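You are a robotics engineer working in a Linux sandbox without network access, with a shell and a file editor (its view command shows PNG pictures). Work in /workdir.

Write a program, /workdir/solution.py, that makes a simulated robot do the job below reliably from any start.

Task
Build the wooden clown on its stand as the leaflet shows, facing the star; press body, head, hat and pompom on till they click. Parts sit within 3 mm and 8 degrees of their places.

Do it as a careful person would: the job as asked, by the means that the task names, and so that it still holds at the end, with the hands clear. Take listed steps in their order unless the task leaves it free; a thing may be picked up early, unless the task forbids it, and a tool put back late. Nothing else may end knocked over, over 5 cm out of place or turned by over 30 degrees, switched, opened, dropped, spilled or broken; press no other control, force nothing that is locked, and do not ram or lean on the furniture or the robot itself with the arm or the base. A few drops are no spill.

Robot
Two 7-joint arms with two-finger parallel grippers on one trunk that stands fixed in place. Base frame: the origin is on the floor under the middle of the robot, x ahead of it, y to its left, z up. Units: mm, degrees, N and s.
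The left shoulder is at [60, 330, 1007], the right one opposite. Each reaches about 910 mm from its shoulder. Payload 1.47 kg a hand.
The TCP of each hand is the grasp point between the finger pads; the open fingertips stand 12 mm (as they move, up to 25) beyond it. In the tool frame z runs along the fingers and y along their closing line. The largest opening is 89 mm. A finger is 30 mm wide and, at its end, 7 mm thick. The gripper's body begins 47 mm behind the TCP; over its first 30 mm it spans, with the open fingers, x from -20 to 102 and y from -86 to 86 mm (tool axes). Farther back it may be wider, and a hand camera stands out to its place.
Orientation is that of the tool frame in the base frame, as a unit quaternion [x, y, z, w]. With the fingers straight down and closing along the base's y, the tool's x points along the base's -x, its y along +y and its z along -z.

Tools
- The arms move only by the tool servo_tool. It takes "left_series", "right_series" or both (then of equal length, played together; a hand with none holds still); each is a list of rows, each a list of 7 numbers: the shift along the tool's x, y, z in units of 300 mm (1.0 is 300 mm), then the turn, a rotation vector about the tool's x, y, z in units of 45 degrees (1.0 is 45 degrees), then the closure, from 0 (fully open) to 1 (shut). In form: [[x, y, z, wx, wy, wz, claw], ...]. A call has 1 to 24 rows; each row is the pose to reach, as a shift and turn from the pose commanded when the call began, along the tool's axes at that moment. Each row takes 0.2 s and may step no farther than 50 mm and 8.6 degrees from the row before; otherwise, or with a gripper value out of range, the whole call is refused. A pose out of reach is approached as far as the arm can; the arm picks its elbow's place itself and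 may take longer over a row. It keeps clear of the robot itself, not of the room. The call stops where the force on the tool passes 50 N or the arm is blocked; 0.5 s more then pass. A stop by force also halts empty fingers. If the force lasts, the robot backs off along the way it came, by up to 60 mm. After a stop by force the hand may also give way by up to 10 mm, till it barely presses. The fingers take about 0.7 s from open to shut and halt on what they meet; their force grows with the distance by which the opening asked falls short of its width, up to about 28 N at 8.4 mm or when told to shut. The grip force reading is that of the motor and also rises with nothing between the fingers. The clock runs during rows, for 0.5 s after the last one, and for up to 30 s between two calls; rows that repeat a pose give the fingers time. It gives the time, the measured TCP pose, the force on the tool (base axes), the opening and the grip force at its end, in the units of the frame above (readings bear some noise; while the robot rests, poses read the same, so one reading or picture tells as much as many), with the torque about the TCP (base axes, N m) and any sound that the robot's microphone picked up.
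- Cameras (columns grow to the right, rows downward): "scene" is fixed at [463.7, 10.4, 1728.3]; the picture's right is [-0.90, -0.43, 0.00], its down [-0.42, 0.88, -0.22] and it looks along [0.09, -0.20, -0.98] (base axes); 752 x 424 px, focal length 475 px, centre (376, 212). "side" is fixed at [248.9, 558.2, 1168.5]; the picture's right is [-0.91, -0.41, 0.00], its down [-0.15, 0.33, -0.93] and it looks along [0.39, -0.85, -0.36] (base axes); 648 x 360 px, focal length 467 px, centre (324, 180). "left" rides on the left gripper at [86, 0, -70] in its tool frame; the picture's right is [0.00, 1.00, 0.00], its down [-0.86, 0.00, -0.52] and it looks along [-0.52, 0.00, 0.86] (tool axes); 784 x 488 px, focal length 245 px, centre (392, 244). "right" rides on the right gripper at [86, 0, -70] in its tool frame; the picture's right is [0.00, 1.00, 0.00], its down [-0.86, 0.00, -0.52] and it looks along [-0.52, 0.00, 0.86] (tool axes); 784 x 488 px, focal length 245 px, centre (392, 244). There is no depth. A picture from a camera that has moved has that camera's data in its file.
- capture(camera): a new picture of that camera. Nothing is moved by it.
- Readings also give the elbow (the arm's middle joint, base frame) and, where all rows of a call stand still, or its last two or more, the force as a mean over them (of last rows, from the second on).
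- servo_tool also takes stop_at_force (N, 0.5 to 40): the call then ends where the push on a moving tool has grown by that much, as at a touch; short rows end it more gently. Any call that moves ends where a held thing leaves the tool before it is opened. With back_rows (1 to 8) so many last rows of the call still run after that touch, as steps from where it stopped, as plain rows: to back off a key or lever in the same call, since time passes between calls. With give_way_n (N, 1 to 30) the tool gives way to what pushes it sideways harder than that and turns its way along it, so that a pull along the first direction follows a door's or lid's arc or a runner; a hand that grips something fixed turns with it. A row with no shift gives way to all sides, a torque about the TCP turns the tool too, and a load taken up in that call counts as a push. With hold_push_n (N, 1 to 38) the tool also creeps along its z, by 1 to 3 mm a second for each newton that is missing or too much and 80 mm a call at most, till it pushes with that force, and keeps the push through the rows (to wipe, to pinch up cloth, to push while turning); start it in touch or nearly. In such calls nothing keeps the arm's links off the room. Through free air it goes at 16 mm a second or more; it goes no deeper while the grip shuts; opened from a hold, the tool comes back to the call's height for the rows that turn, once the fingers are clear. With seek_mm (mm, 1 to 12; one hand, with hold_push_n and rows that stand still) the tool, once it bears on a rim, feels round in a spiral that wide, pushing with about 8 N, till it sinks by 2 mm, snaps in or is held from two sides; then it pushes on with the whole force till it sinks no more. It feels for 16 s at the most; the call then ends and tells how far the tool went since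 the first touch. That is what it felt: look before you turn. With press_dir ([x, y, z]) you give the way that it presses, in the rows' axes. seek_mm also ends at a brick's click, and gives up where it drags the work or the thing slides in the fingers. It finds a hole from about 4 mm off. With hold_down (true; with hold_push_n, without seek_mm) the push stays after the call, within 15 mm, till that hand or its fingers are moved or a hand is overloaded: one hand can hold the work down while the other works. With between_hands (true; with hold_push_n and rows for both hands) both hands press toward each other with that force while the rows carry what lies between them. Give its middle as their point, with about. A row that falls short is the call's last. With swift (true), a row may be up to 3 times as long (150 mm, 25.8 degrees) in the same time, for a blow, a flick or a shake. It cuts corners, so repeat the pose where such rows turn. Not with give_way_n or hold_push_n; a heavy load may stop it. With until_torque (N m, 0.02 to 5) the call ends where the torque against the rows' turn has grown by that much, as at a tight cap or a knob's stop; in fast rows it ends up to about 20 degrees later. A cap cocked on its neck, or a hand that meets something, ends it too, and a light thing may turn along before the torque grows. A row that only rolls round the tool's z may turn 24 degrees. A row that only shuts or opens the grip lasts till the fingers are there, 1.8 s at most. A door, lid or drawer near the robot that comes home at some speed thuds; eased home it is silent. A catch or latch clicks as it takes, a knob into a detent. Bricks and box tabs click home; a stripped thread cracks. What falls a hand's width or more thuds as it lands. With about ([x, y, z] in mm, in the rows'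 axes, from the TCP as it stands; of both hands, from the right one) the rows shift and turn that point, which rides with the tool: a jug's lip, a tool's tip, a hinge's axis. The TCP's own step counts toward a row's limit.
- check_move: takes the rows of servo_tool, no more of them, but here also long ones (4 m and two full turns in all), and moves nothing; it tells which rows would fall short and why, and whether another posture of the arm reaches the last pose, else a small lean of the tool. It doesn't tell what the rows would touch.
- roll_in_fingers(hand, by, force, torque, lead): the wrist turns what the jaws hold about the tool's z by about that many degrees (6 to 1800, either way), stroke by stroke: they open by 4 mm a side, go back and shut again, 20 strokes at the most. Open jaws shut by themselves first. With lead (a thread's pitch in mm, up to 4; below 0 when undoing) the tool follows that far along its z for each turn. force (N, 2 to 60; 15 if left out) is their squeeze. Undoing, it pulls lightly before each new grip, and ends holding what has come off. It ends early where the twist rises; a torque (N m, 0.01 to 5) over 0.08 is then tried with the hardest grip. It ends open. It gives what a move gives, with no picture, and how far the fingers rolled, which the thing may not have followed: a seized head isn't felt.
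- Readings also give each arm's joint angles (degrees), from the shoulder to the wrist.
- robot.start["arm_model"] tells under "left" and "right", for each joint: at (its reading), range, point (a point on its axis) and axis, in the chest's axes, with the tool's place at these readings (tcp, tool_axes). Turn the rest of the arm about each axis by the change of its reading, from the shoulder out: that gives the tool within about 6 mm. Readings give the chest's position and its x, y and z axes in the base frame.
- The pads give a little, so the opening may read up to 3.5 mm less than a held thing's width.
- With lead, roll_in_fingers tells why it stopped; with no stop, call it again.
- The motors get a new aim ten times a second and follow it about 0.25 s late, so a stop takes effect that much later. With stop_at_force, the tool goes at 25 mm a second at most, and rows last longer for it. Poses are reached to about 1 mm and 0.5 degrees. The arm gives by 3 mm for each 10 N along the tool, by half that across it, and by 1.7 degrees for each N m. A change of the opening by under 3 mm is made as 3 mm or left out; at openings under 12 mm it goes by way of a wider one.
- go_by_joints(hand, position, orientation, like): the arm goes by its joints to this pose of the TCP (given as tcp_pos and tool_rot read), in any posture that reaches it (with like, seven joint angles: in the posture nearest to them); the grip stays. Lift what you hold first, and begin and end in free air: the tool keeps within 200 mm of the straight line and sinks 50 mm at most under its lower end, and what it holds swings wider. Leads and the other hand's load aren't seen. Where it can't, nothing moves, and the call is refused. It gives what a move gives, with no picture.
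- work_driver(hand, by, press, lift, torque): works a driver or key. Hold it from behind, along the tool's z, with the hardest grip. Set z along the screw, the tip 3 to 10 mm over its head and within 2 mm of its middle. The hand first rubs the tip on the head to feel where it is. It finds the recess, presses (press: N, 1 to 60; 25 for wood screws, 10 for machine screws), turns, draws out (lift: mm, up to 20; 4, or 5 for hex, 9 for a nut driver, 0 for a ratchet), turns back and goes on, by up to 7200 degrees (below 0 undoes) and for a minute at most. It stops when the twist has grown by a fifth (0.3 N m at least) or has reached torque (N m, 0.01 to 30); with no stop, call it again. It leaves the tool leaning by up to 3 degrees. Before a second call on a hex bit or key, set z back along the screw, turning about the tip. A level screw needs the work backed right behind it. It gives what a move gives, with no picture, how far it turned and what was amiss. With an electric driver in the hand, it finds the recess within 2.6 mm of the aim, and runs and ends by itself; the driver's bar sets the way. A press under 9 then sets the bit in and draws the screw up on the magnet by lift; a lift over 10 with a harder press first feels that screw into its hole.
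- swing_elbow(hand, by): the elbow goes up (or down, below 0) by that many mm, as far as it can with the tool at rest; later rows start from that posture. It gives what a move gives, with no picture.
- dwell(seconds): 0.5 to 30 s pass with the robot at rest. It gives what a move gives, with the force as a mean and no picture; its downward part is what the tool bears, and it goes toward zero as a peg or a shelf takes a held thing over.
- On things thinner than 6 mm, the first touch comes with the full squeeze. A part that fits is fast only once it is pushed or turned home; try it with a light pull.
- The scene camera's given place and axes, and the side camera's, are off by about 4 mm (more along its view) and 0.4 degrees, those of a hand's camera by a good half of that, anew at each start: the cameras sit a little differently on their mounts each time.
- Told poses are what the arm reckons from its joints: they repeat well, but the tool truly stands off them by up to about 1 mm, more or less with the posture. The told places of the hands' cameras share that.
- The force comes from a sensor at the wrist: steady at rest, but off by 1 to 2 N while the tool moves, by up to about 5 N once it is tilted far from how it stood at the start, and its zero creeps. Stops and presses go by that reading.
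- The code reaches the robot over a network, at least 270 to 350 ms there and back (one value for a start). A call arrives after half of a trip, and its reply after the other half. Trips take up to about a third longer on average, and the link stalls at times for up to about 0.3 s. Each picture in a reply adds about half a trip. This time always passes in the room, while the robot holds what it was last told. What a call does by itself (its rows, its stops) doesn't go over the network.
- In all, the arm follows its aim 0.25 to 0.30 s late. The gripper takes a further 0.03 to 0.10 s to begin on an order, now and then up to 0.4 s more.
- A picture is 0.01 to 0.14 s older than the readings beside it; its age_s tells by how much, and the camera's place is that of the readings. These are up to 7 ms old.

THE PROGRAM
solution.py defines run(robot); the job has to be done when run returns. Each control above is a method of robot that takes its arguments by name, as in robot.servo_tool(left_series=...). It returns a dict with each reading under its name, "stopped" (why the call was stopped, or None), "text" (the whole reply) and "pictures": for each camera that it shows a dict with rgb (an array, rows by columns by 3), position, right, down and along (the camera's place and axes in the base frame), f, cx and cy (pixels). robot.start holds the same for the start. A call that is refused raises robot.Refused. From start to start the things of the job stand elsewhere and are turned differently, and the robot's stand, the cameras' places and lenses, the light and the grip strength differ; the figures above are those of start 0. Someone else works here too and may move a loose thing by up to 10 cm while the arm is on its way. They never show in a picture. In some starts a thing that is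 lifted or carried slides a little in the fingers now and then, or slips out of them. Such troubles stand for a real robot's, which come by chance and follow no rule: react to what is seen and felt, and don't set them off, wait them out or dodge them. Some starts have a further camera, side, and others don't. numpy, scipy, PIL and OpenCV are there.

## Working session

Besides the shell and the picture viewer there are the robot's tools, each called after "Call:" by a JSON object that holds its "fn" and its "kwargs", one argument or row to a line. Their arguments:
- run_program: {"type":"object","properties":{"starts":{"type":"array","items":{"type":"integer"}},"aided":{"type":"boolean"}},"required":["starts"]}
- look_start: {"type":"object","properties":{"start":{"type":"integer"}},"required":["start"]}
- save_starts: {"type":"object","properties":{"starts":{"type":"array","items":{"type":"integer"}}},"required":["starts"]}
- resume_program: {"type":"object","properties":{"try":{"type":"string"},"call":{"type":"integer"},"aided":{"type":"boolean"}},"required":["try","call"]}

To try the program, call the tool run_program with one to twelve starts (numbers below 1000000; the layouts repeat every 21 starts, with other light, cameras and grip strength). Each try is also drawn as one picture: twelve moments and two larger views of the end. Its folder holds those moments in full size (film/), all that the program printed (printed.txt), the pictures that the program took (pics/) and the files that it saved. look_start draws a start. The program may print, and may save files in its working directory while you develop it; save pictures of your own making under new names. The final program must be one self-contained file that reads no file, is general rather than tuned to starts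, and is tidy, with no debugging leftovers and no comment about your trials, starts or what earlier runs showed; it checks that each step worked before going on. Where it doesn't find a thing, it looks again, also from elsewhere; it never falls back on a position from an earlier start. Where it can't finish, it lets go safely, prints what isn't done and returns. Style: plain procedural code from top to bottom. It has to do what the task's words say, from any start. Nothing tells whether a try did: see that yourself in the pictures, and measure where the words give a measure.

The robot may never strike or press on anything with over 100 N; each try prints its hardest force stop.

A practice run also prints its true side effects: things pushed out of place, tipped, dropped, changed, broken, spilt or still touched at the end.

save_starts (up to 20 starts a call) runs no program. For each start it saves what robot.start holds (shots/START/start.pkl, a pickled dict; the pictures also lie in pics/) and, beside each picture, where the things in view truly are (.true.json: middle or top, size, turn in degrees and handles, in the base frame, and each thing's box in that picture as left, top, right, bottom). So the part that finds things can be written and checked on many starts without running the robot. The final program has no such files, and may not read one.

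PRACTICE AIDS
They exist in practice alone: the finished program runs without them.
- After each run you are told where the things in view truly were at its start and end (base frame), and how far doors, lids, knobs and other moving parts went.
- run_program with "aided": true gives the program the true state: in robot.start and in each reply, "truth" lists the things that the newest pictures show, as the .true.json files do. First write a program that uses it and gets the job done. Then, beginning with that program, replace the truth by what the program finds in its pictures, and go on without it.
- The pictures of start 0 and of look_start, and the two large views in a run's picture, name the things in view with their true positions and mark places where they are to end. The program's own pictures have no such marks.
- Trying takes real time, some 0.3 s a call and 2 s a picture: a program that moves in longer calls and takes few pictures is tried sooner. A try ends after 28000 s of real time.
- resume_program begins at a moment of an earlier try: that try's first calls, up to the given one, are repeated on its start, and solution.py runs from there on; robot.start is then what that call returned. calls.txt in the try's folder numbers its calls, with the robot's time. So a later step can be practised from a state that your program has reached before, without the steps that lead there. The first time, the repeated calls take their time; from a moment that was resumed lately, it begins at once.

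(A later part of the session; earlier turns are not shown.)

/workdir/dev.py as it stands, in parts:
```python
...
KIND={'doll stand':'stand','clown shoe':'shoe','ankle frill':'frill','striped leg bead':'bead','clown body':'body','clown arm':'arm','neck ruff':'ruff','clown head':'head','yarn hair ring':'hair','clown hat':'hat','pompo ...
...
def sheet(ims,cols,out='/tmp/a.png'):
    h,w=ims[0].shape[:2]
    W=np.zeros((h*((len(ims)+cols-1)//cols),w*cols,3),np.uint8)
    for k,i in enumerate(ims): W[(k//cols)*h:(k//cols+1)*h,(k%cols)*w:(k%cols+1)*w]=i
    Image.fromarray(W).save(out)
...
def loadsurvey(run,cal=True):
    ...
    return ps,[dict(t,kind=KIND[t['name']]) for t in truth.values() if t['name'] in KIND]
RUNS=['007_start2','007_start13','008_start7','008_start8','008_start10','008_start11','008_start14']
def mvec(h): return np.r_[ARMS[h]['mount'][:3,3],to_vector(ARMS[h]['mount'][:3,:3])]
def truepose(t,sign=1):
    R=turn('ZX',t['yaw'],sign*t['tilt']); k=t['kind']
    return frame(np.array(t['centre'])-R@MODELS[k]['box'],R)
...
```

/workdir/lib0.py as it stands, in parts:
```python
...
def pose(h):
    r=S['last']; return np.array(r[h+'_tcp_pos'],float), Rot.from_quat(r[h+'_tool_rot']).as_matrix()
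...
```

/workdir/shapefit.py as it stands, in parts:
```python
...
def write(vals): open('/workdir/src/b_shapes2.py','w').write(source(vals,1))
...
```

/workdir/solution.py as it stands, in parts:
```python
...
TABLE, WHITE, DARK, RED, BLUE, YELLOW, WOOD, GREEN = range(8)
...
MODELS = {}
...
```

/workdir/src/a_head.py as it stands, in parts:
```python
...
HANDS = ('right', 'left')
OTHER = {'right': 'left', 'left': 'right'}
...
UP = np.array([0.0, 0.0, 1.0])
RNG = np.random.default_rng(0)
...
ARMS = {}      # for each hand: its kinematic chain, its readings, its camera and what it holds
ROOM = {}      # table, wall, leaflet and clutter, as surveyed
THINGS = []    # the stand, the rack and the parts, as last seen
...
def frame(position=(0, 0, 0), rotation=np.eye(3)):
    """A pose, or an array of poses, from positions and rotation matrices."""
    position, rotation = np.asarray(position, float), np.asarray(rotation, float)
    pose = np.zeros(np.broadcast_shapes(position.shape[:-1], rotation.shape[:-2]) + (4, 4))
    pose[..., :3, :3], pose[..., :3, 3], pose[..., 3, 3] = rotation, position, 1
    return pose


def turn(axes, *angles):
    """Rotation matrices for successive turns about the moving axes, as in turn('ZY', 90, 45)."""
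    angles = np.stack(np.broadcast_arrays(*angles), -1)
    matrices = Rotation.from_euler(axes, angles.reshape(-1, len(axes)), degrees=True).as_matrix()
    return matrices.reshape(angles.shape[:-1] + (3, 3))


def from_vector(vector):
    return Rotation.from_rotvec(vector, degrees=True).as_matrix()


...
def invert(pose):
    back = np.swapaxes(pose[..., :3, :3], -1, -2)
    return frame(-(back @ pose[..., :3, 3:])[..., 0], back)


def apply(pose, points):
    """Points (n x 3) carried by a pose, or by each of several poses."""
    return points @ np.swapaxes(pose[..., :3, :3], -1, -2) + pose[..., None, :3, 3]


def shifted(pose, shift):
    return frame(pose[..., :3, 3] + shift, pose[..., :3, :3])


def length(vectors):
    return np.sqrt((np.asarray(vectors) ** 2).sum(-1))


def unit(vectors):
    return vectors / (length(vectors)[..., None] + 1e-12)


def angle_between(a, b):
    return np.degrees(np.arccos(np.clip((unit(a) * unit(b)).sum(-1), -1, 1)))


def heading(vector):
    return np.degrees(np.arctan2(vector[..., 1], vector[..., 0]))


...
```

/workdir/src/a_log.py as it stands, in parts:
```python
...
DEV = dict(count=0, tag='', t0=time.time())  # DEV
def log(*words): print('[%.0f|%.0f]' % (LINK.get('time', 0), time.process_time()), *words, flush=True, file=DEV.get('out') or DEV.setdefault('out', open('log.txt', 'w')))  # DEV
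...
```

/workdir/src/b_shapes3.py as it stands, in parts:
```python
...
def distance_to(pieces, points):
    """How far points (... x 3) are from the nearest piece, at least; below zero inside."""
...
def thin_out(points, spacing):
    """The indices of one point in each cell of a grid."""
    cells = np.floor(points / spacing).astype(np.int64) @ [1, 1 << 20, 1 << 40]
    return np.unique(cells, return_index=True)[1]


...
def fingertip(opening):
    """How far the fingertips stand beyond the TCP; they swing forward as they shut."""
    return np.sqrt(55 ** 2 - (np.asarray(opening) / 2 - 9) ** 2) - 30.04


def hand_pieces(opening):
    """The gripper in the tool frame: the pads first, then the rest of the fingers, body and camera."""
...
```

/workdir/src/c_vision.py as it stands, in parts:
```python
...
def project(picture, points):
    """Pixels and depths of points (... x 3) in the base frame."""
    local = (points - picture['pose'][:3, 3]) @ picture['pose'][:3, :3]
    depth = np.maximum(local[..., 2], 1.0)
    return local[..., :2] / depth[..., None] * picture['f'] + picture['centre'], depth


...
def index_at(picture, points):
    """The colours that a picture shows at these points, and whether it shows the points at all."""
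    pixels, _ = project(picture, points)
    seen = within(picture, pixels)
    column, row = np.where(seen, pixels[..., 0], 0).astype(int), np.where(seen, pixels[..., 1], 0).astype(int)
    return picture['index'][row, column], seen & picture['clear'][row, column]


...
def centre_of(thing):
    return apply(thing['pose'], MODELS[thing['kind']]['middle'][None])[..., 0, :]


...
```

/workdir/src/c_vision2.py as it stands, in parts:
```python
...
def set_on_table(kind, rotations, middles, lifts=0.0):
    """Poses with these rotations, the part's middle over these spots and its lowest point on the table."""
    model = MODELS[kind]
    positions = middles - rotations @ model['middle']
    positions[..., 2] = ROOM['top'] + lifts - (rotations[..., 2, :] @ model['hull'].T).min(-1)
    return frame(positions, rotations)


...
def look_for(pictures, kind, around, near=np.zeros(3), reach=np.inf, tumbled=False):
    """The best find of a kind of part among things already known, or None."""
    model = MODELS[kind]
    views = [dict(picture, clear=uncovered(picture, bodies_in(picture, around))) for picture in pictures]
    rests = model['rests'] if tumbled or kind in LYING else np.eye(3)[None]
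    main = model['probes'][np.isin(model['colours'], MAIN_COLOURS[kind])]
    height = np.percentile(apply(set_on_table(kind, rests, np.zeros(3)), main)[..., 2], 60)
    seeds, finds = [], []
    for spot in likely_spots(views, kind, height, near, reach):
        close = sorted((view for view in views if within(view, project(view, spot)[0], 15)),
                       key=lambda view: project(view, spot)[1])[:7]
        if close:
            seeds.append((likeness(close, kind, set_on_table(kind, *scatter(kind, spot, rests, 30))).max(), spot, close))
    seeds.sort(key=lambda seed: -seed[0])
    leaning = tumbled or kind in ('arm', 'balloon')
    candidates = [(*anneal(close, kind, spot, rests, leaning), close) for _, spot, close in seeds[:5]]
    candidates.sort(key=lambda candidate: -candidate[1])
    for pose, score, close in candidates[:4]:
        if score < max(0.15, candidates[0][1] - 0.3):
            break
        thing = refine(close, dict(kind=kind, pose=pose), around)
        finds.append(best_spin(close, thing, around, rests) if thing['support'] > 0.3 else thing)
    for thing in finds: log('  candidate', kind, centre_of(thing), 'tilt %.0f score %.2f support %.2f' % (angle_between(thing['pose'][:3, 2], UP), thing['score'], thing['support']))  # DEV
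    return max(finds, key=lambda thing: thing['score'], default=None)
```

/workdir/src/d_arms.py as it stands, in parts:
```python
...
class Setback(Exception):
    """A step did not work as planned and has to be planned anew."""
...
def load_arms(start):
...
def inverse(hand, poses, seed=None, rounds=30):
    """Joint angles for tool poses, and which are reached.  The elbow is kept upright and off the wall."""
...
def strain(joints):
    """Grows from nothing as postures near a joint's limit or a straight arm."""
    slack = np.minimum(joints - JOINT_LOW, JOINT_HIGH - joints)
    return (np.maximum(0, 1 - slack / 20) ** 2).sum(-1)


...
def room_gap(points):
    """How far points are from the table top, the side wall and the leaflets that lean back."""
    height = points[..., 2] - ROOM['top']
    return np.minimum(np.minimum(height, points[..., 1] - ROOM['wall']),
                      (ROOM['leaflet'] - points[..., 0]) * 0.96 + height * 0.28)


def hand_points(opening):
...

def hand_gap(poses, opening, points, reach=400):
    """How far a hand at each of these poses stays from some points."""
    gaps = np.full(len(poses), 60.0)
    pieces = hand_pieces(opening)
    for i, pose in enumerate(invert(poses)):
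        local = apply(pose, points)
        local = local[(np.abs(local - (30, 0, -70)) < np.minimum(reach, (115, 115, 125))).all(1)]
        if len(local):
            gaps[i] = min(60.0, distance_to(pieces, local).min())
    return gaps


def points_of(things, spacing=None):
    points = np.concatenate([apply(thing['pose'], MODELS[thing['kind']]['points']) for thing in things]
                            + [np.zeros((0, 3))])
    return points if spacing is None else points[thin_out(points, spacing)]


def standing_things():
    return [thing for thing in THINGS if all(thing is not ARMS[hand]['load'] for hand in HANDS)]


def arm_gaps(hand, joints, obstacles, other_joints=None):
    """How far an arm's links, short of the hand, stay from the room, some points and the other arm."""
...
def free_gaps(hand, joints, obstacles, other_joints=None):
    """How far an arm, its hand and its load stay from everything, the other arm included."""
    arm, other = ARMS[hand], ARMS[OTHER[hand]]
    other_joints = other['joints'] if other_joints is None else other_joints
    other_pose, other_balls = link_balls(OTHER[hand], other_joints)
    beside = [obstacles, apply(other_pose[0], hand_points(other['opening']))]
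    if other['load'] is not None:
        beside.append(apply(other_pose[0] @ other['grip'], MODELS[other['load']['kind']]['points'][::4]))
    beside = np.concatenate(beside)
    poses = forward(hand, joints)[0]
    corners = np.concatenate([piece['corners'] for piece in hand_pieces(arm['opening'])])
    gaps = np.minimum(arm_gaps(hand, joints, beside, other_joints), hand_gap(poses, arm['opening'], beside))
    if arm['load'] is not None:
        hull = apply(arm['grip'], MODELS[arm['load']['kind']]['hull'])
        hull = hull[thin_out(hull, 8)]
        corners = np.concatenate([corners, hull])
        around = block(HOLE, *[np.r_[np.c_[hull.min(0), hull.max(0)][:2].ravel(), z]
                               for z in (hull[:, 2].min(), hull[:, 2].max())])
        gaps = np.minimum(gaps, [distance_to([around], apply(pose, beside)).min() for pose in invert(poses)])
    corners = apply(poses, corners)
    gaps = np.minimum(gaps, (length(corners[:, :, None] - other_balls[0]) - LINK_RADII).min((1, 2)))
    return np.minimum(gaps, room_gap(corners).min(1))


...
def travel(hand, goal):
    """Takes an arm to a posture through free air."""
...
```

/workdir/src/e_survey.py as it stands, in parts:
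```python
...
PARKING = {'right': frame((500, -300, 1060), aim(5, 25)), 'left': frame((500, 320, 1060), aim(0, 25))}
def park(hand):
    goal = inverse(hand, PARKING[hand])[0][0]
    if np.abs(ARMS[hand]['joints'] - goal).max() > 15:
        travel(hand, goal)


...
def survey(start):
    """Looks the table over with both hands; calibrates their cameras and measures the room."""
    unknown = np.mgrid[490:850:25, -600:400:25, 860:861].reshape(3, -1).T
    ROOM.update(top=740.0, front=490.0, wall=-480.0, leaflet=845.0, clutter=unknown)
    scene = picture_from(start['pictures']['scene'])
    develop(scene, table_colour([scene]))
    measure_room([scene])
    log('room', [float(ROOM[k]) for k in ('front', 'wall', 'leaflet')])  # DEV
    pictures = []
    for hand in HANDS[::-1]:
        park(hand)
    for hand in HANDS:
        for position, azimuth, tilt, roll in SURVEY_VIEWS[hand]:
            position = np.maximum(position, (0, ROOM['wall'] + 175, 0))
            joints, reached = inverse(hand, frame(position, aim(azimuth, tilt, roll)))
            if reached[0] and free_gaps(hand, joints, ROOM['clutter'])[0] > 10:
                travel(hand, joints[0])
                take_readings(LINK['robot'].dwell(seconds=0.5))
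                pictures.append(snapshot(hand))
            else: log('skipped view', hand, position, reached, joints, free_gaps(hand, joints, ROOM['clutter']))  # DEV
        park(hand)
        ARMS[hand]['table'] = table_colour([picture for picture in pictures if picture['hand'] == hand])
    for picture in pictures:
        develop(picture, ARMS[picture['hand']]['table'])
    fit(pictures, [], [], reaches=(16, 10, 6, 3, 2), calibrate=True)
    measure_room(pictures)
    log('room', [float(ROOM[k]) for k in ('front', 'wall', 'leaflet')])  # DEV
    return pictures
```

```bash
cd /workdir; cat > src/f_plan.py <<'E'
# ---------------------------------------------------------------- planning grips

ROUND = ('frill', 'bead', 'ruff', 'hair', 'hat', 'pompom', 'balloon')
TWO_SIDED = ('frill', 'bead', 'ruff', 'hair')
TIP_SPOTS = ((0, 4), (12, 3), (-12, 3))               # on the pad: off its middle, and back from its tip
DEEP_SPOTS = ((0, 12), (0, 6), (8, 7), (-8, 7))
PINCHES = dict(     # where the pads meet a part, its width there, their closing line, and an axis that this may turn about
    shoe=[((0, 0, 6.5), 20.7, 0, None), ((0, -19, 6.5), 22.4, 0, None), ((0, -10, 6.5), 40.5, 1, None)],
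    frill=[((0, 0, 6), 25.8, 0, None)], bead=[((0, 0, 12), 25.6, 0, None)],
    body=[((0, 0, 18), 58.4, 0, None), ((0, 0, 18), 37.6, 1, None)],
    arm=[((3, 0, 8), 15.0, 1, 0), ((18, 0, 8), 14.2, 1, 0), ((28, 0, 8), 13.6, 1, 0)],
    ruff=[((0, 0, 6), 53.0, 0, None)], head=[((0, 0, 20), 46.4, 0, 2)], hair=[((0, 0, 6), 44.0, 0, None)],
    hat=[((0, 0, 6), 29.0, 0, None)], pompom=[((0, 0, 6.5), 17.0, 0, None)],
    balloon=[((0, 0, 101), 26.7, 0, None), ((0, 0, 64), 4.9, 0, None), ((0, 0, 45), 4.9, 0, None)])
PLAY = 8.0             # by so much the fingers open wider than a part, at least
BACK_OFF = 45.0        # from so far back along the fingers a hand comes in
REGRIP_COST = 7.0


def backed(tools, distance):
    return shifted(tools, -distance * tools[..., :3, 2])


def grips_for(part):
    """Ways to hold a part: the tool's poses in the part's frame, the widths held, and a cost for slight holds."""
    kind, up = part['kind'], part['pose'][2, :3]
    spots = np.array(DEEP_SPOTS if kind in ('bead', 'body', 'head', 'balloon') else TIP_SPOTS, float)
    pitches = np.arange(0, 181 if kind in ROUND else 360, 15.0)
    grips, widths, costs = [], [], []
    for middle, width, closing, axis in PINCHES[kind]:
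        lines = np.eye(3)[[closing]]
        if axis is not None:
            level = unit(np.cross(np.eye(3)[axis], up + 1e-3))
            lines = from_vector(np.arange(0, 180, 15.0)[:, None] * np.eye(3)[axis]) @ level
        down = np.eye(3)[2 if axis is None else axis] * -1
        axes = np.stack([np.cross(lines, down), lines, np.tile(down, (len(lines), 1))], -1)
        axes = (axes[:, None, None] @ turn('YZ', pitches[:, None], np.array([0, 180]))).reshape(-1, 1, 3, 3)
        held = frame(np.c_[-spots[:, 0], 0 * spots[:, 0], spots[:, 1] - fingertip(width)])
        tools = (frame(middle, axes) @ held).reshape(-1, 4, 4)
        slight = np.tile(3 / np.minimum(15 - np.abs(spots[:, 0]), spots[:, 1]), len(axes))
        fits = hand_gap(tools, width + 4, MODELS[kind]['points'][::2]) > 0.8
        grips.append(tools[fits]), widths.append(np.full(fits.sum(), width)), costs.append(slight[fits])
    return [np.concatenate(column) for column in (grips, widths, costs)]


def alike_poses(kind, pose):
    """All the poses in which a part fills the same place."""
    if kind not in ROUND:
        return pose[None]
    up = pose[2, :3]
    spins = turn('Z', np.arange(0, 360, 15.0) + (heading(up) + 90 if abs(up[2]) < 0.9 else 0))
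    if kind in TWO_SIDED and up[2] < 0.7:
        spins = np.concatenate([spins, spins @ turn('X', 180)])
    middle = MODELS[kind]['middle'] * UP
    return pose @ frame(middle - spins @ middle, spins)


def rate(hand, tools, widths, obstacles, rise):
    """What it costs a hand to hold something at each tool pose, to back off and to rise; and its postures."""
    costs, postures = np.full(len(tools), np.inf), np.zeros((len(tools), 7))
    wrists = backed(tools, 250)[:, :3, 3]
    near = np.flatnonzero((length(wrists - ARMS[hand]['pivots'][1]) < 740) & (room_gap(wrists) > 55))
    smear = np.concatenate([obstacles - drop * UP for drop in np.linspace(0, rise, int(rise / 5) + 2)])
    smear = np.concatenate([obstacles, smear[thin_out(smear, 3)]])
    smear = smear[smear[:, 2] > ROOM['top']]
    for width in np.unique(widths[near]):
        live = near[widths[near] == width]
        for opening in (width, width + PLAY):
            corners = np.concatenate([piece['corners'] for piece in hand_pieces(opening)])
            live = live[room_gap(apply(tools[live], corners[:16])).min(1) > 1]
            live = live[room_gap(apply(tools[live], corners[16:])).min(1) > 3]
        if not len(live):
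            continue
        joints, reached = inverse(hand, tools[live])
        live, joints = live[reached], joints[reached]
        gaps = hand_gap(tools[live], width + PLAY, smear, 12)
        live, joints, gaps = live[gaps > 1], joints[gaps > 1], gaps[gaps > 1]
        if not len(live):
            continue
        fine = hand_gap(backed(tools[live], BACK_OFF / 2), width + PLAY, obstacles, 12) > 1
        effort, room = 0, 60
        for poses in (tools[live], backed(tools[live], BACK_OFF), shifted(tools[live], rise * UP)):
            moved, reached = inverse(hand, poses, joints, 9)
            fine &= reached & (np.abs(moved - joints).max(1) < 40)
            effort = np.maximum(effort, strain(moved))
            room = np.minimum(room, arm_gaps(hand, moved, obstacles, ARMS[OTHER[hand]]['parked']))
        sight = angle_between(tools[live, :3, :3] @ (-1, 0, 1), -UP)
        cost = (4 * effort + 3 * np.maximum(0, 1 - gaps / 8) ** 2 + 3 * np.maximum(0, 1 - room / 40) ** 2
                + 0.5 * (sight / 45) ** 2)
        costs[live], postures[live] = np.where(fine & (room > 8), cost, np.inf), joints
    return costs, postures


def rate_places(hand, places, grips, widths, obstacles, rise):
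    """For rows of alike part poses and some grips: the least costs, with their part poses and postures."""
    tools = places[:, None] @ grips[None, :, None]
    costs, postures = rate(hand, tools.reshape(-1, 4, 4), np.broadcast_to(widths[:, None], tools.shape[:3]).ravel(),
                           obstacles, rise)
    costs = costs.reshape(tools.shape[:3])
    row, grip, best = np.arange(len(places))[:, None], np.arange(len(grips)), costs.argmin(2)
    return costs.min(2), places[row, best], postures.reshape(costs.shape + (7,))[row, grip, best]


def obstacles_besides(part):
    return np.concatenate([points_of([thing for thing in standing_things() if thing is not part]), ROOM['clutter']])


def rate_seats(hand, part, seats, entry, grips, widths):
    """Like rate_places, for the best of some seats.  A ring may be let go higher up its peg, at a cost."""
    kind, obstacles = part['kind'], obstacles_besides(part)
    costs, places, postures = np.full(len(grips), np.inf), np.zeros((len(grips), 4, 4)), np.zeros((len(grips), 7))
    for drop in [drop for drop in (0, 6, 13, 22, 33, 46) if drop == 0 or (kind in LOOSE and drop <= entry - 7)]:
        toll = np.sqrt(drop / 4)
        open_ = np.flatnonzero(costs > toll + 1)
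        rows = np.concatenate([alike_poses(kind, shifted(seat, drop * UP)) for seat in seats])[None]
        cost, place, posture = (column[0] for column in
                                rate_places(hand, rows, grips[open_], widths[open_], obstacles, entry - drop + HOVER))
        better = cost + toll < costs[open_]
        chosen = open_[better]
        costs[chosen], places[chosen], postures[chosen] = cost[better] + toll, place[better], posture[better]
    return costs, places, postures


def free_spots(part, count):
    """Roomy spots on the table, within easy reach."""
    spots = np.mgrid[ROOM['front'] + 50:730:12, ROOM['wall'] + 110:170:12].reshape(2, -1).T
    taken = obstacles_besides(part)
    room = length(spots[:, None] - taken[thin_out(taken * [1, 1, 0], 6), :2]).min(1) - MODELS[part['kind']]['radius']
    worth = np.where(room > 8, np.minimum(room, 50) - length(spots - (580, -90)) / 12, -np.inf)
    found = []
    while len(found) < count and np.isfinite(worth.max()):
        found.append(np.r_[spots[worth.argmax()], 0])
        worth[length(spots - found[-1][:2]) < 90] = -np.inf
    return found


def resting_places(part):
    """Rows of alike poses in which a part may be set down, and what each costs."""
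    kind = part['kind']
    rests, others = [np.eye(3)] * (kind not in ('arm', 'balloon')), MODELS[kind]['rests']
    while len(others) and len(rests) < 4:
        close = angle_between(others[:, None, 2], others[:, 2]) < 25
        common = close.sum(1).argmax()
        if all(angle_between(others[common, 2], rest[2]) > 40 for rest in rests) and not (
                kind in ROUND and any(abs(others[common, 2, 2] - rest[2, 2]) < 0.3 for rest in rests)):
            rests.append(others[common])
        others = others[~close[common]]
    rows, costs = [], []
    for spot in free_spots(part, 3):
        for rest in rests:
            flat = abs(rest[2, 2]) > 0.95
            for yaw in [0] if flat and kind in ROUND else range(0, 360, 30):
                rows.append(alike_poses(kind, set_on_table(kind, turn('Z', yaw) @ rest, spot)))
                costs.append(0.0 if flat else 2.0)
    widest = max(map(len, rows), default=1)
    return np.array([np.resize(row, (widest, 4, 4)) for row in rows]).reshape(-1, widest, 4, 4), np.array(costs)


def rate_meetings(grips, widths):
    """For each pair of grips what it costs that both hands hold the part at once."""
    gaps = np.full((len(grips), len(grips)), -1.0)
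    apart = angle_between(grips[:, None, :3, 2], grips[:, :3, 2])
    for width in np.unique(widths):
        for i in np.flatnonzero(widths == width):
            others = np.flatnonzero(apart[i] > 80)
            points = hand_points(width + PLAY)
            points = apply(grips[i], points[(points[:, 2] > -12) | (np.arange(len(points)) % 4 == 0)])
            for other in np.unique(widths[others]):
                same = others[widths[others] == other]
                gaps[i, same] = hand_gap(grips[same], other + PLAY, points, 10)
    gaps = np.minimum(gaps, gaps.T)
    return np.where(gaps > 2, 4 * np.maximum(0, 1 - gaps / 9) ** 2 + ((apart - 150) / 60) ** 2, np.inf)


def next_move(part, seats, entry):
    """The first move of the cheapest way that takes a part to a seat, by way of other grips if need be.

    A move names an action ('pick', 'mount', 'set down' or 'pass'), the hand, the grip with its
    width and, except for passing, the part's pose and the arm's posture.
    """
    grips, widths, slight = grips_for(part)
    holder = next((hand for hand in HANDS if ARMS[hand]['load'] is part), None)
    obstacles, first = obstacles_besides(part), {}
    if holder:
        grips, widths = np.r_[[invert(ARMS[holder]['grip'])], grips], np.r_[ARMS[holder]['width'], widths]
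        slight = np.r_[0, slight]
        for hand in HANDS:
            first[hand] = np.where((np.arange(len(grips)) == 0) & (hand == holder), 0, np.inf)
    else:
        lying = alike_poses(part['kind'], part['pose'])[None]
        picks = {hand: [column[0] for column in rate_places(hand, lying, grips, widths, obstacles, LIFT)] for hand in HANDS}
        first = {hand: picks[hand][0] + slight + part.get('misses', {}).get(hand, 0) * RNG.random(len(grips)) for hand in HANDS}
    index = np.flatnonzero(np.isfinite(first['right']) | np.isfinite(first['left']))
    if not len(index):
        raise Setback('no hand can grip the %s where it is' % part['kind'])
    for widen in (False, True):
        if widen:
            spare = np.arange(int(bool(holder)), len(grips))
            spare = RNG.permutation(spare)[:900]
            ranks = [first[hand] for hand in HANDS] + [np.full(len(grips), np.inf) for hand in HANDS]
            for hand, rank in zip(HANDS, ranks[2:]):
                rank[spare] = rate_seats(hand, part, seats, entry, grips[spare], widths[spare])[0] + slight[spare]
            best = [np.argsort(rank + 1.5 * RNG.random(len(rank)))[:min(50, np.isfinite(rank).sum())] for rank in ranks]
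            index = np.unique(np.concatenate(best + [spare[:50]]))
        mounts = {hand: rate_seats(hand, part, seats, entry, grips[index], widths[index]) for hand in HANDS}
        ways = {hand: mounts[hand][0][None] for hand in HANDS}
        if widen:
            places, tolls = resting_places(part)
            rests = {hand: rate_places(hand, places, grips[index], widths[index], obstacles, LIFT) for hand in HANDS}
            meetings = rate_meetings(grips[index], widths[index])
            fresh = np.where((index == 0) & bool(holder), np.inf, slight[index] + REGRIP_COST)
            for _ in range(3):
                onward = {hand: ways[hand].min(0) + fresh for hand in HANDS}
                from_rest = tolls + np.minimum(*[(rests[hand][0] + onward[hand]).min(1) for hand in HANDS])
                ways = {hand: np.r_[mounts[hand][0][None], meetings.T + onward[OTHER[hand]][:, None],
                                    rests[hand][0] + from_rest[:, None]] for hand in HANDS}
        totals = np.array([first[hand][index] + ways[hand].min(0) for hand in HANDS])
        if totals.min() < REGRIP_COST + 3 * (holder is None):
            break
    if not np.isfinite(totals.min()):
        raise Setback('no way is found to bring the %s to its place' % part['kind'])
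    h, i = np.unravel_index(totals.argmin(), totals.shape)
    hand, way = HANDS[h], ways[HANDS[h]][:, i].argmin()
    move = dict(hand=hand, grip=grips[index[i]], width=widths[index[i]])
    log('plan', part['kind'], hand, 'total %.1f' % totals.min(), 'first %.1f' % first[hand][index[i]], 'then', 'mount' if way == 0 else 'pass' if way <= len(index) else 'set down', 'grips', len(grips), len(index))  # DEV
    if not holder:
        return dict(move, action='pick', place=picks[hand][1][index[i]], posture=picks[hand][2][index[i]])
    if way == 0:
        return dict(move, action='mount', place=mounts[hand][1][i], posture=mounts[hand][2][i])
    if way <= len(index):
        return dict(action='pass', hand=OTHER[hand], grip=grips[index[way - 1]], width=widths[index[way - 1]])
    row = way - 1 - len(index)
    return dict(move, action='set down', place=rests[hand][1][row, i], posture=rests[hand][2][row, i])
E
python3 - <<'E'
import re
s=open('/workdir/src/d_arms.py').read()
a=s.index('def hand_gap'); b=s.index('def points_of')
s=s[:a]+'''def hand_gap(poses, opening, points, most=60.0):
    """How far a hand at each of these poses stays from some points, up to most."""
    gaps = np.full(len(poses), float(most))
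    if not len(poses):
        return gaps
    spots = poses[:, :3, 3]
    points = points[((points > spots.min(0) - 180 - most) & (points < spots.max(0) + 180 + most)).all(1)]
    for start in range(0, len(poses) if len(points) else 0, 64):
        back = invert(poses[start:start + 64]).astype(np.float32)
        x, y, z = np.swapaxes(back[:, :3, :3] @ points.T.astype(np.float32) + back[:, :3, 3:], 0, 1)
        y = np.abs(y)
        near = (z < 26 + most) & (z > -160 - most) & (y < opening / 2 + 48 + most) & (np.abs(x - 30) < 88 + most)
        near &= (z < -45 + most) | ((np.abs(x) < 19 + most) & (y < opening / 2 + 42 + most))
        owner = start + np.nonzero(near)[0]
        pieces = hand_pieces(opening)
        np.minimum.at(gaps, owner, distance_to(pieces[:10:2] + pieces[10:], np.c_[x[near], y[near], z[near]]))
    return gaps


'''+s[b:]
old=s[s.index("        hull = apply(arm['grip'], MODELS[arm['load']['kind']]['hull'])"):s.index("    corners = apply(poses, corners)")]
s=s.replace(old,'''        model = MODELS[arm['load']['kind']]
        corners = np.concatenate([corners, apply(arm['grip'], model['hull'][thin_out(model['hull'], 8)])])
        for i, local in enumerate(apply(invert(poses @ arm['grip']), beside)):
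            near = local[length(local - model['middle']) < model['radius'] + 30]
            gaps[i] = distance_to(model['core'], near).min(initial=gaps[i])
''')
open('/workdir/src/d_arms.py','w').write(s)
s=open('/workdir/src/e_survey.py').read()
s=s.replace('''    goal = inverse(hand, PARKING[hand])[0][0]
    if np.abs(ARMS[hand]['joints'] - goal).max() > 15:
        travel(hand, goal)''','''    if np.abs(ARMS[hand]['joints'] - ARMS[hand]['parked']).max() > 15:
        travel(hand, ARMS[hand]['parked'])''')
s=s.replace('''    for hand in HANDS[::-1]:
        park(hand)''','''    for hand in HANDS[::-1]:
        ARMS[hand]['parked'] = inverse(hand, PARKING[hand])[0][0]
        park(hand)''')
open('/workdir/src/e_survey.py','w').write(s)
E
cat > src/h_job.py <<'E'
# ---------------------------------------------------------------- the job

HOVER = 14.0       # so high over its peg a part is lined up
LIFT = 35.0        # so high a part is raised before it is carried off
LOOSE = ('shoe', 'frill', 'bead', 'ruff', 'hair', 'balloon')
CLICKING = ('body', 'head', 'hat', 'pompom')
STEPS = (          # the leaflet: a part, its seats on the stand (x, y, z, turn), how far its peg goes in, whose peg it is
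    ('shoe', ((-15, 0, 14, 0), (15, 0, 14, 0)), 60, 'stand'),
    ('frill', ((-15, 0, 27, 0), (15, 0, 27, 0)), 47, 'stand'),
    ('bead', ((-15, 0, 35, 0), (15, 0, 35, 0)), 39, 'stand'),
    ('body', ((0, 0, 59, 0),), 15, 'stand'),
    ('arm', ((-19, 0, 99, 180), (19, 0, 99, 0)), 9, 'body'),
    ('ruff', ((0, 0, 112, 0),), 23, 'body'),
    ('head', ((0, 0, 120, 0),), 15, 'body'),
    ('hair', ((0, 0, 160, 0),), 20, 'head'),
    ('hat', ((0, 0, 168, 0),), 12, 'head'),
    ('pompom', ((0, 0, 194, 0),), 7, 'hat'),
    ('balloon', ((42, 28, 2, 0),), 12, 'stand'))
E
cat > /tmp/tp.py <<'E'
exec(open('/workdir/dev.py').read())
DEV['out']=open('/dev/null','w')
def layout(n):
    T={}
    for f in glob.glob(f'/workdir/shots/{n}/pics/*.true.json')+glob.glob(f'/workdir/shots/{n}/*.true.json'):
        d=json.load(open(f)); d=d if isinstance(d,list) else d.get('things',d)
        for t in d: T[(t['name'],tuple(t['centre']))]=t
    load_arms(pickle.load(open(f'/workdir/shots/{n}/start.pkl','rb')))
    THINGS.clear()
    for t in T.values():
        t=dict(t,kind=KIND[t['name']]); p=truepose(t,1 if t['kind']!='arm' else RNG.choice([-1,1]))
        if t['kind']!='balloon' and not (t['kind']=='arm' and t['tilt']<20): p=set_on_table(t['kind'],p[:3,:3],apply(p,MODELS[t['kind']]['middle'][None])[0])
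        THINGS.append(dict(kind=t['kind'],pose=p))
    y=[t for t in THINGS if t['kind']=='balloon'][0]['pose'][1,3]
    THINGS.append(dict(kind='rack',pose=frame((640,y+3,740))))
    ROOM.update(top=740.0, front=490.0, wall=y-600, leaflet=840.0, clutter=np.zeros((0,3)))
    for h in HANDS: ARMS[h]['parked']=ARMS[h]['joints']=inverse(h,PARKING[h])[0][0]
def simulate(n):
    layout(n); stand=[t for t in THINGS if t['kind']=='stand'][0]; out=[]; T0=time.process_time()
    for kind,seats,entry,carrier in STEPS:
        seats=[stand['pose']@frame(s[:3],turn('Z',s[3])) for s in seats]
        for part in [t for t in THINGS if t['kind']==kind]:
            s=kind+':'; t0=time.process_time()
            for _ in range(8):
                try: m=next_move(part,seats,entry)
                except Setback as e: s+='FAIL(%s)'%str(e)[:10]; m=None
                for h in HANDS: ARMS[h]['load']=None
                if m is None or m['action']=='mount':
                    k=0 if m is None else np.argmin([length((x-m['place'])[:2,3]) for x in seats])
                    part['pose']=seats.pop(k)
                    if m: 
                        tool=m['place']@m['grip']
                        s+='M%d'%angle_between(tool[:3,2],-UP)+('^%d'%(m['place'][2,3]-part['pose'][2,3]+.5) if m['place'][2,3]-part['pose'][2,3]>1 else '')
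                    break
                if m['action']=='set down': part['pose']=m['place']; s+='_'
                else:
                    ARMS[m['hand']].update(load=part,grip=invert(m['grip']),width=m['width']); s+=('>' if m['action']=='pass' else '')+m['hand'][0].upper()
            out.append(s+('(%.0fs)'%(time.process_time()-t0) if time.process_time()-t0>8 else ''))
    print(n,'%.0fs'%(time.process_time()-T0),' '.join(out),flush=True)
if __name__=='__main__':
    for n in sys.argv[1].split(','): simulate(int(n))
E
export OMP_NUM_THREADS=1; timeout 560 python3 /tmp/tp.py 0 & timeout 560 python3 /tmp/tp.py 2; wait
```

```text
0 46s shoe:RM30 shoe:RM15 frill:RM60 frill:RM15 bead:RM45 bead:RM45 body:RM90 arm:LM55 arm:RM73 ruff:RM45 head:R>LM30(20s) hair:RM45 hat:RM45 pompom:RM45 balloon:RM45(9s)
2 62s shoe:RM15 shoe:RM30 frill:RM60 frill:RM0 bead:LM60 bead:RM45 body:R>LM45(15s) arm:L>RM60 arm:RFAIL(no way is ) ruff:RM45 head:R>LM30(17s) hair:RM45 hat:RM45 pompom:RM45 balloon:RM45
```

```bash
cd /workdir; export OMP_NUM_THREADS=1; timeout 575 python3 /tmp/tp.py 1,3,4,5,6,7 > /tmp/p1.txt & timeout 575 python3 /tmp/tp.py 13,14,15,16,19,10 > /tmp/p2.txt; wait; cat /tmp/p1.txt /tmp/p2.txt
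```

```text
1 80s shoe:RM30 shoe:RM15 frill:RM15 frill:RM15 bead:RM45 bead:RM45 body:R>L>RM30(22s) arm:R>LM39 arm:R>LM60 ruff:RM45 head:R>LM30(23s) hair:RM45 hat:RM45 pompom:RM45 balloon:RM45(9s)
3 59s shoe:RM0 shoe:FAIL(no hand ca) frill:RM60 frill:RM30 bead:RM45 bead:RM45 body:R>LM30(16s) arm:LM73 arm:FAIL(no hand ca) ruff:RM45 head:R>LM30(19s) hair:RM45 hat:RM45 pompom:RM45 balloon:RM60(9s)
4 29s shoe:RM30 shoe:FAIL(no hand ca) frill:RM60 frill:RM15 bead:RM45 bead:RM45 body:RM75 arm:FAIL(no hand ca) arm:L>RM16 ruff:RM45 head:RM89 hair:RM45 hat:RM45 pompom:LM30 balloon:RM45(9s)
5 72s shoe:RM30 shoe:RM30 frill:RM60 frill:RM60 bead:LM45 bead:RM45 body:R>LM15(16s) arm:R>L>RM62(9s) arm:FAIL(no hand ca) ruff:RM45 head:R>LM30(19s) hair:RM45 hat:RM45 pompom:RM45 balloon:RM60(11s)
6 62s shoe:RM45 shoe:RM45 frill:RM15 frill:RM15 bead:RM45 bead:RM45 body:R_RM45(12s) arm:FAIL(no hand ca) arm:L>RM23 ruff:RM45 head:L>RM15(24s) hair:RM45 hat:LM45 pompom:RM45 balloon:RM45
7 37s shoe:RM30 shoe:RM30 frill:RM60 frill:RM15 bead:RM15 bead:RM45 body:FAIL(no hand ca) arm:LM73 arm:L>R>LM60 ruff:RM45 head:RM89 hair:RM45 hat:RM30 pompom:RM45 balloon:RM45(12s)
13 38s shoe:LM15^46(9s) shoe:RM15 frill:RM60 frill:RM15 bead:RM45 bead:RM45 body:RM75 arm:FAIL(no hand ca) arm:LM30 ruff:RM45 head:RM89 hair:RM45 hat:RM45 pompom:RM45 balloon:LM45(12s)
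14 67s shoe:RM45 shoe:LM15 frill:RM60 frill:RM15 bead:RM45 bead:RM45 body:L>RM30(13s) arm:RM15 arm:FAIL(no hand ca) ruff:RM45 head:L>RM15(26s) hair:RM45 hat:RM45 pompom:RM60 balloon:LM45(10s)
15 57s shoe:LM30 shoe:RM15 frill:RM15 frill:RM15 bead:RM45 bead:RM45 body:RM30 arm:L>RM47 arm:FAIL(no hand ca) ruff:RM30 head:L>RM15(26s) hair:RM30 hat:RM30 pompom:RM45 balloon:RM45(10s)
16 64s shoe:RM30 shoe:RM15 frill:LM30 frill:RM15 bead:RM45 bead:RM45 body:R>LM15(16s) arm:FAIL(no hand ca) arm:R>LM7 ruff:RM45 head:R>LM15(18s) hair:LM45 hat:LM45 pompom:RM45 balloon:RM45(10s)
19 33s shoe:RM15 shoe:RM30 frill:RM60 frill:RM30 bead:RM45 bead:RM45 body:R_LM30(9s) arm:FAIL(no hand ca) arm:RM73 ruff:RM45 head:RM89 hair:RM45 hat:RM30 pompom:LM45 balloon:LM45(9s)
10 70s shoe:RM15 shoe:RM30 frill:RM60 frill:RM60 bead:RM45 bead:RM30 body:L>RM30(21s) arm:FAIL(no hand ca) arm:LM60 ruff:RM45 head:L>RM15(24s) hair:RM45 hat:RM45 pompom:RM45 balloon:RM60(9s)
```

```bash
cd /workdir; export OMP_NUM_THREADS=1; cat > /tmp/tq.py <<'E'
exec(open('/tmp/tp.py').read().split("if __name__")[0])
for n,kind in [(3,'shoe'),(4,'shoe'),(3,'arm'),(4,'arm'),(5,'arm'),(6,'arm'),(7,'body'),(13,'arm'),(14,'arm'),(15,'arm'),(16,'arm'),(19,'arm'),(10,'arm')]:
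    layout(n)
    order=[s[0] for s in STEPS]
    THINGS[:]=[t for t in THINGS if t['kind'] not in order[:order.index(kind)]]
    for part in [t for t in THINGS if t['kind']==kind]:
        g,w,s=grips_for(part); ob=obstacles_besides(part); tools=part['pose']@g
        c={h:rate(h,tools,w,ob,LIFT)[0] for h in HANDS}
        if min(v.min() for v in c.values())<4: continue
        low=np.array([room_gap(apply(t,np.concatenate([p['corners'] for p in hand_pieces(x+PLAY)+hand_pieces(x)]))).min() for t,x in zip(tools,w)])
        ok=low>1
        ik={h:inverse(h,tools[ok])[1] for h in HANDS}
        gap=np.array([hand_gap(t[None],x+PLAY,ob,12)[0] for t,x in zip(tools[ok],w[ok])])
        near=sorted((round(float(distance_to(MODELS[t['kind']]['core'],apply(invert(t['pose']),points_of([part]))).min()),1),t['kind']) for t in THINGS if t is not part)[:2]
        print(n,kind,centre_of(part).round(),'x',part['pose'][:3,0].round(2),'tilt %.0f'%angle_between(part['pose'][:3,2],UP),'best',[float(v.min().round(1)) for v in c.values()],'table ok',ok.sum(),'ik',[int(v.sum()) for v in ik.values()],'gap ok',(gap>1).sum(),'both',((gap>1)&(ik['right']|ik['left'])).sum(),near,'wall',ROOM['wall'].round())
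E
python3 /tmp/tq.py
```

```text
3 shoe [777.   6. 745.] x [0.97 0.22 0.  ] tilt 0 best [inf, inf] table ok 44 ik [4, 10] gap ok 34 both 2 [(27.7, 'rack'), (29.0, 'stand')] wall -533.0
4 shoe [ 829. -402.  745.] x [-0.97  0.24  0.  ] tilt 0 best [inf, inf] table ok 0 ik [0, 0] gap ok 0 both 0 [(84.5, 'head'), (127.3, 'hat')] wall -533.0
3 arm [608. 110. 748.] x [ 1.   -0.05  0.  ] tilt 90 best [inf, inf] table ok 32 ik [20, 24] gap ok 0 both 0 [(2.5, 'rack'), (31.4, 'arm')] wall -533.0
4 arm [761.  47. 748.] x [-1.   -0.07  0.  ] tilt 126 best [inf, inf] table ok 18 ik [8, 8] gap ok 0 both 0 [(-1.6, 'rack'), (15.7, 'balloon')] wall -533.0
5 arm [776. 108. 749.] x [-0.99  0.16  0.  ] tilt 67 best [inf, inf] table ok 32 ik [4, 15] gap ok 5 both 0 [(9.2, 'rack'), (16.7, 'balloon')] wall -483.0
6 arm [549.  15. 748.] x [ 0.99 -0.14  0.  ] tilt 136 best [inf, inf] table ok 20 ik [16, 16] gap ok 0 both 0 [(-1.6, 'arm'), (68.6, 'rack')] wall -483.0
7 body [790.  34. 759.] x [ 1.   -0.03  0.  ] tilt 90 best [inf, inf] table ok 0 ik [0, 0] gap ok 0 both 0 [(22.4, 'rack'), (33.6, 'balloon')] wall -533.0
13 arm [616.  32. 748.] x [ 0.33  0.95 -0.  ] tilt 90 best [inf, inf] table ok 32 ik [22, 32] gap ok 0 both 0 [(-5.9, 'stand'), (26.2, 'arm')] wall -483.0
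14 arm [661. 159. 749.] x [ 0.98 -0.17  0.  ] tilt 162 best [inf, inf] table ok 60 ik [15, 31] gap ok 0 both 0 [(8.3, 'rack'), (51.3, 'balloon')] wall -483.0
15 arm [852.   7. 748.] x [ 0.31  0.95 -0.  ] tilt 90 best [inf, inf] table ok 0 ik [0, 0] gap ok 0 both 0 [(100.4, 'rack'), (100.5, 'stand')] wall -483.0
16 arm [748. -31. 748.] x [-0.03 -1.    0.  ] tilt 136 best [inf, inf] table ok 20 ik [4, 0] gap ok 0 both 0 [(0.8, 'stand'), (96.8, 'head')] wall -483.0
19 arm [847. 161. 748.] x [-0.21  0.98  0.  ] tilt 136 best [inf, inf] table ok 0 ik [0, 0] gap ok 0 both 0 [(96.7, 'stand'), (98.4, 'rack')] wall -483.0
10 arm [714.  67. 748.] x [-0.6  0.8  0. ] tilt 126 best [inf, inf] table ok 25 ik [0, 14] gap ok 5 both 0 [(8.3, 'rack'), (36.0, 'balloon')] wall -483.0
```

```bash
cd /workdir; ls shots/15 shots/15/pics; python3 - <<'E'
import numpy as np,glob
from PIL import Image
ims=[np.array(Image.open(glob.glob(f'/workdir/shots/{n}/pics/*scene.png')[0]).convert('RGB'))[:,:600] for n in (15,19,4,7)]
Image.fromarray(np.vstack([np.hstack(ims[:2]),np.hstack(ims[2:])])).save('/tmp/a.png')
E
```

```text
shots/15:
pics
start.pkl

shots/15/pics:
000_left.json
000_left.png
000_left.true.json
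000_right.json
000_right.png
000_right.true.json
000_scene.json
000_scene.png
000_scene.true.json
000_side.json
000_side.png
000_side.true.json
```

View /tmp/a.png

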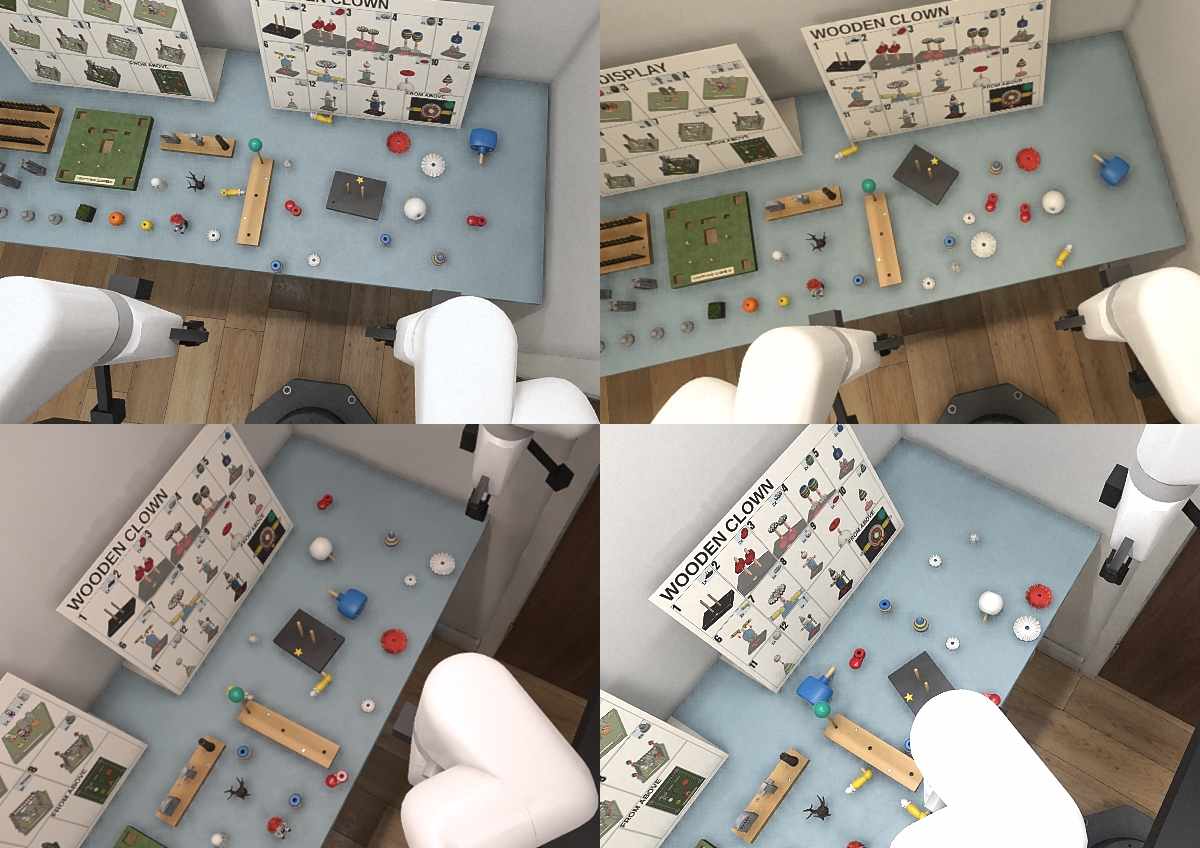

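```bash
cd /workdir; export OMP_NUM_THREADS=1; cat > /tmp/t5.py <<'E'
exec(open('/workdir/dev.py').read())
ims=[]
for run in ['007_start2','008_start7','008_start10','008_start14']:
    ps,tr=loadsurvey(run)
    xs, ys = np.arange(450, 1000, 2.0), np.arange(-650, 450, 2.0)
    spots = np.stack(np.broadcast_arrays(xs[:, None], ys, ROOM['top']), -1)
    v,n=0,0.01
    for p in ps:
        index,seen=index_at(p,spots); w=seen/project(p,spots)[1]**2*1e5
        v=v+w*MODELS['colours'][index,TABLE]; n=n+w
    im=np.repeat((v/n*255).astype(np.uint8)[...,None],3,2)
    im[int((ROOM['leaflet']-450)/2)]=(255,0,0)
    ims.append(im[::-1,::-1]); print(ROOM['leaflet'])
sheet(ims,2)
E
python3 /tmp/t5.py
```

```text
854.0
854.0
850.0
854.0
```

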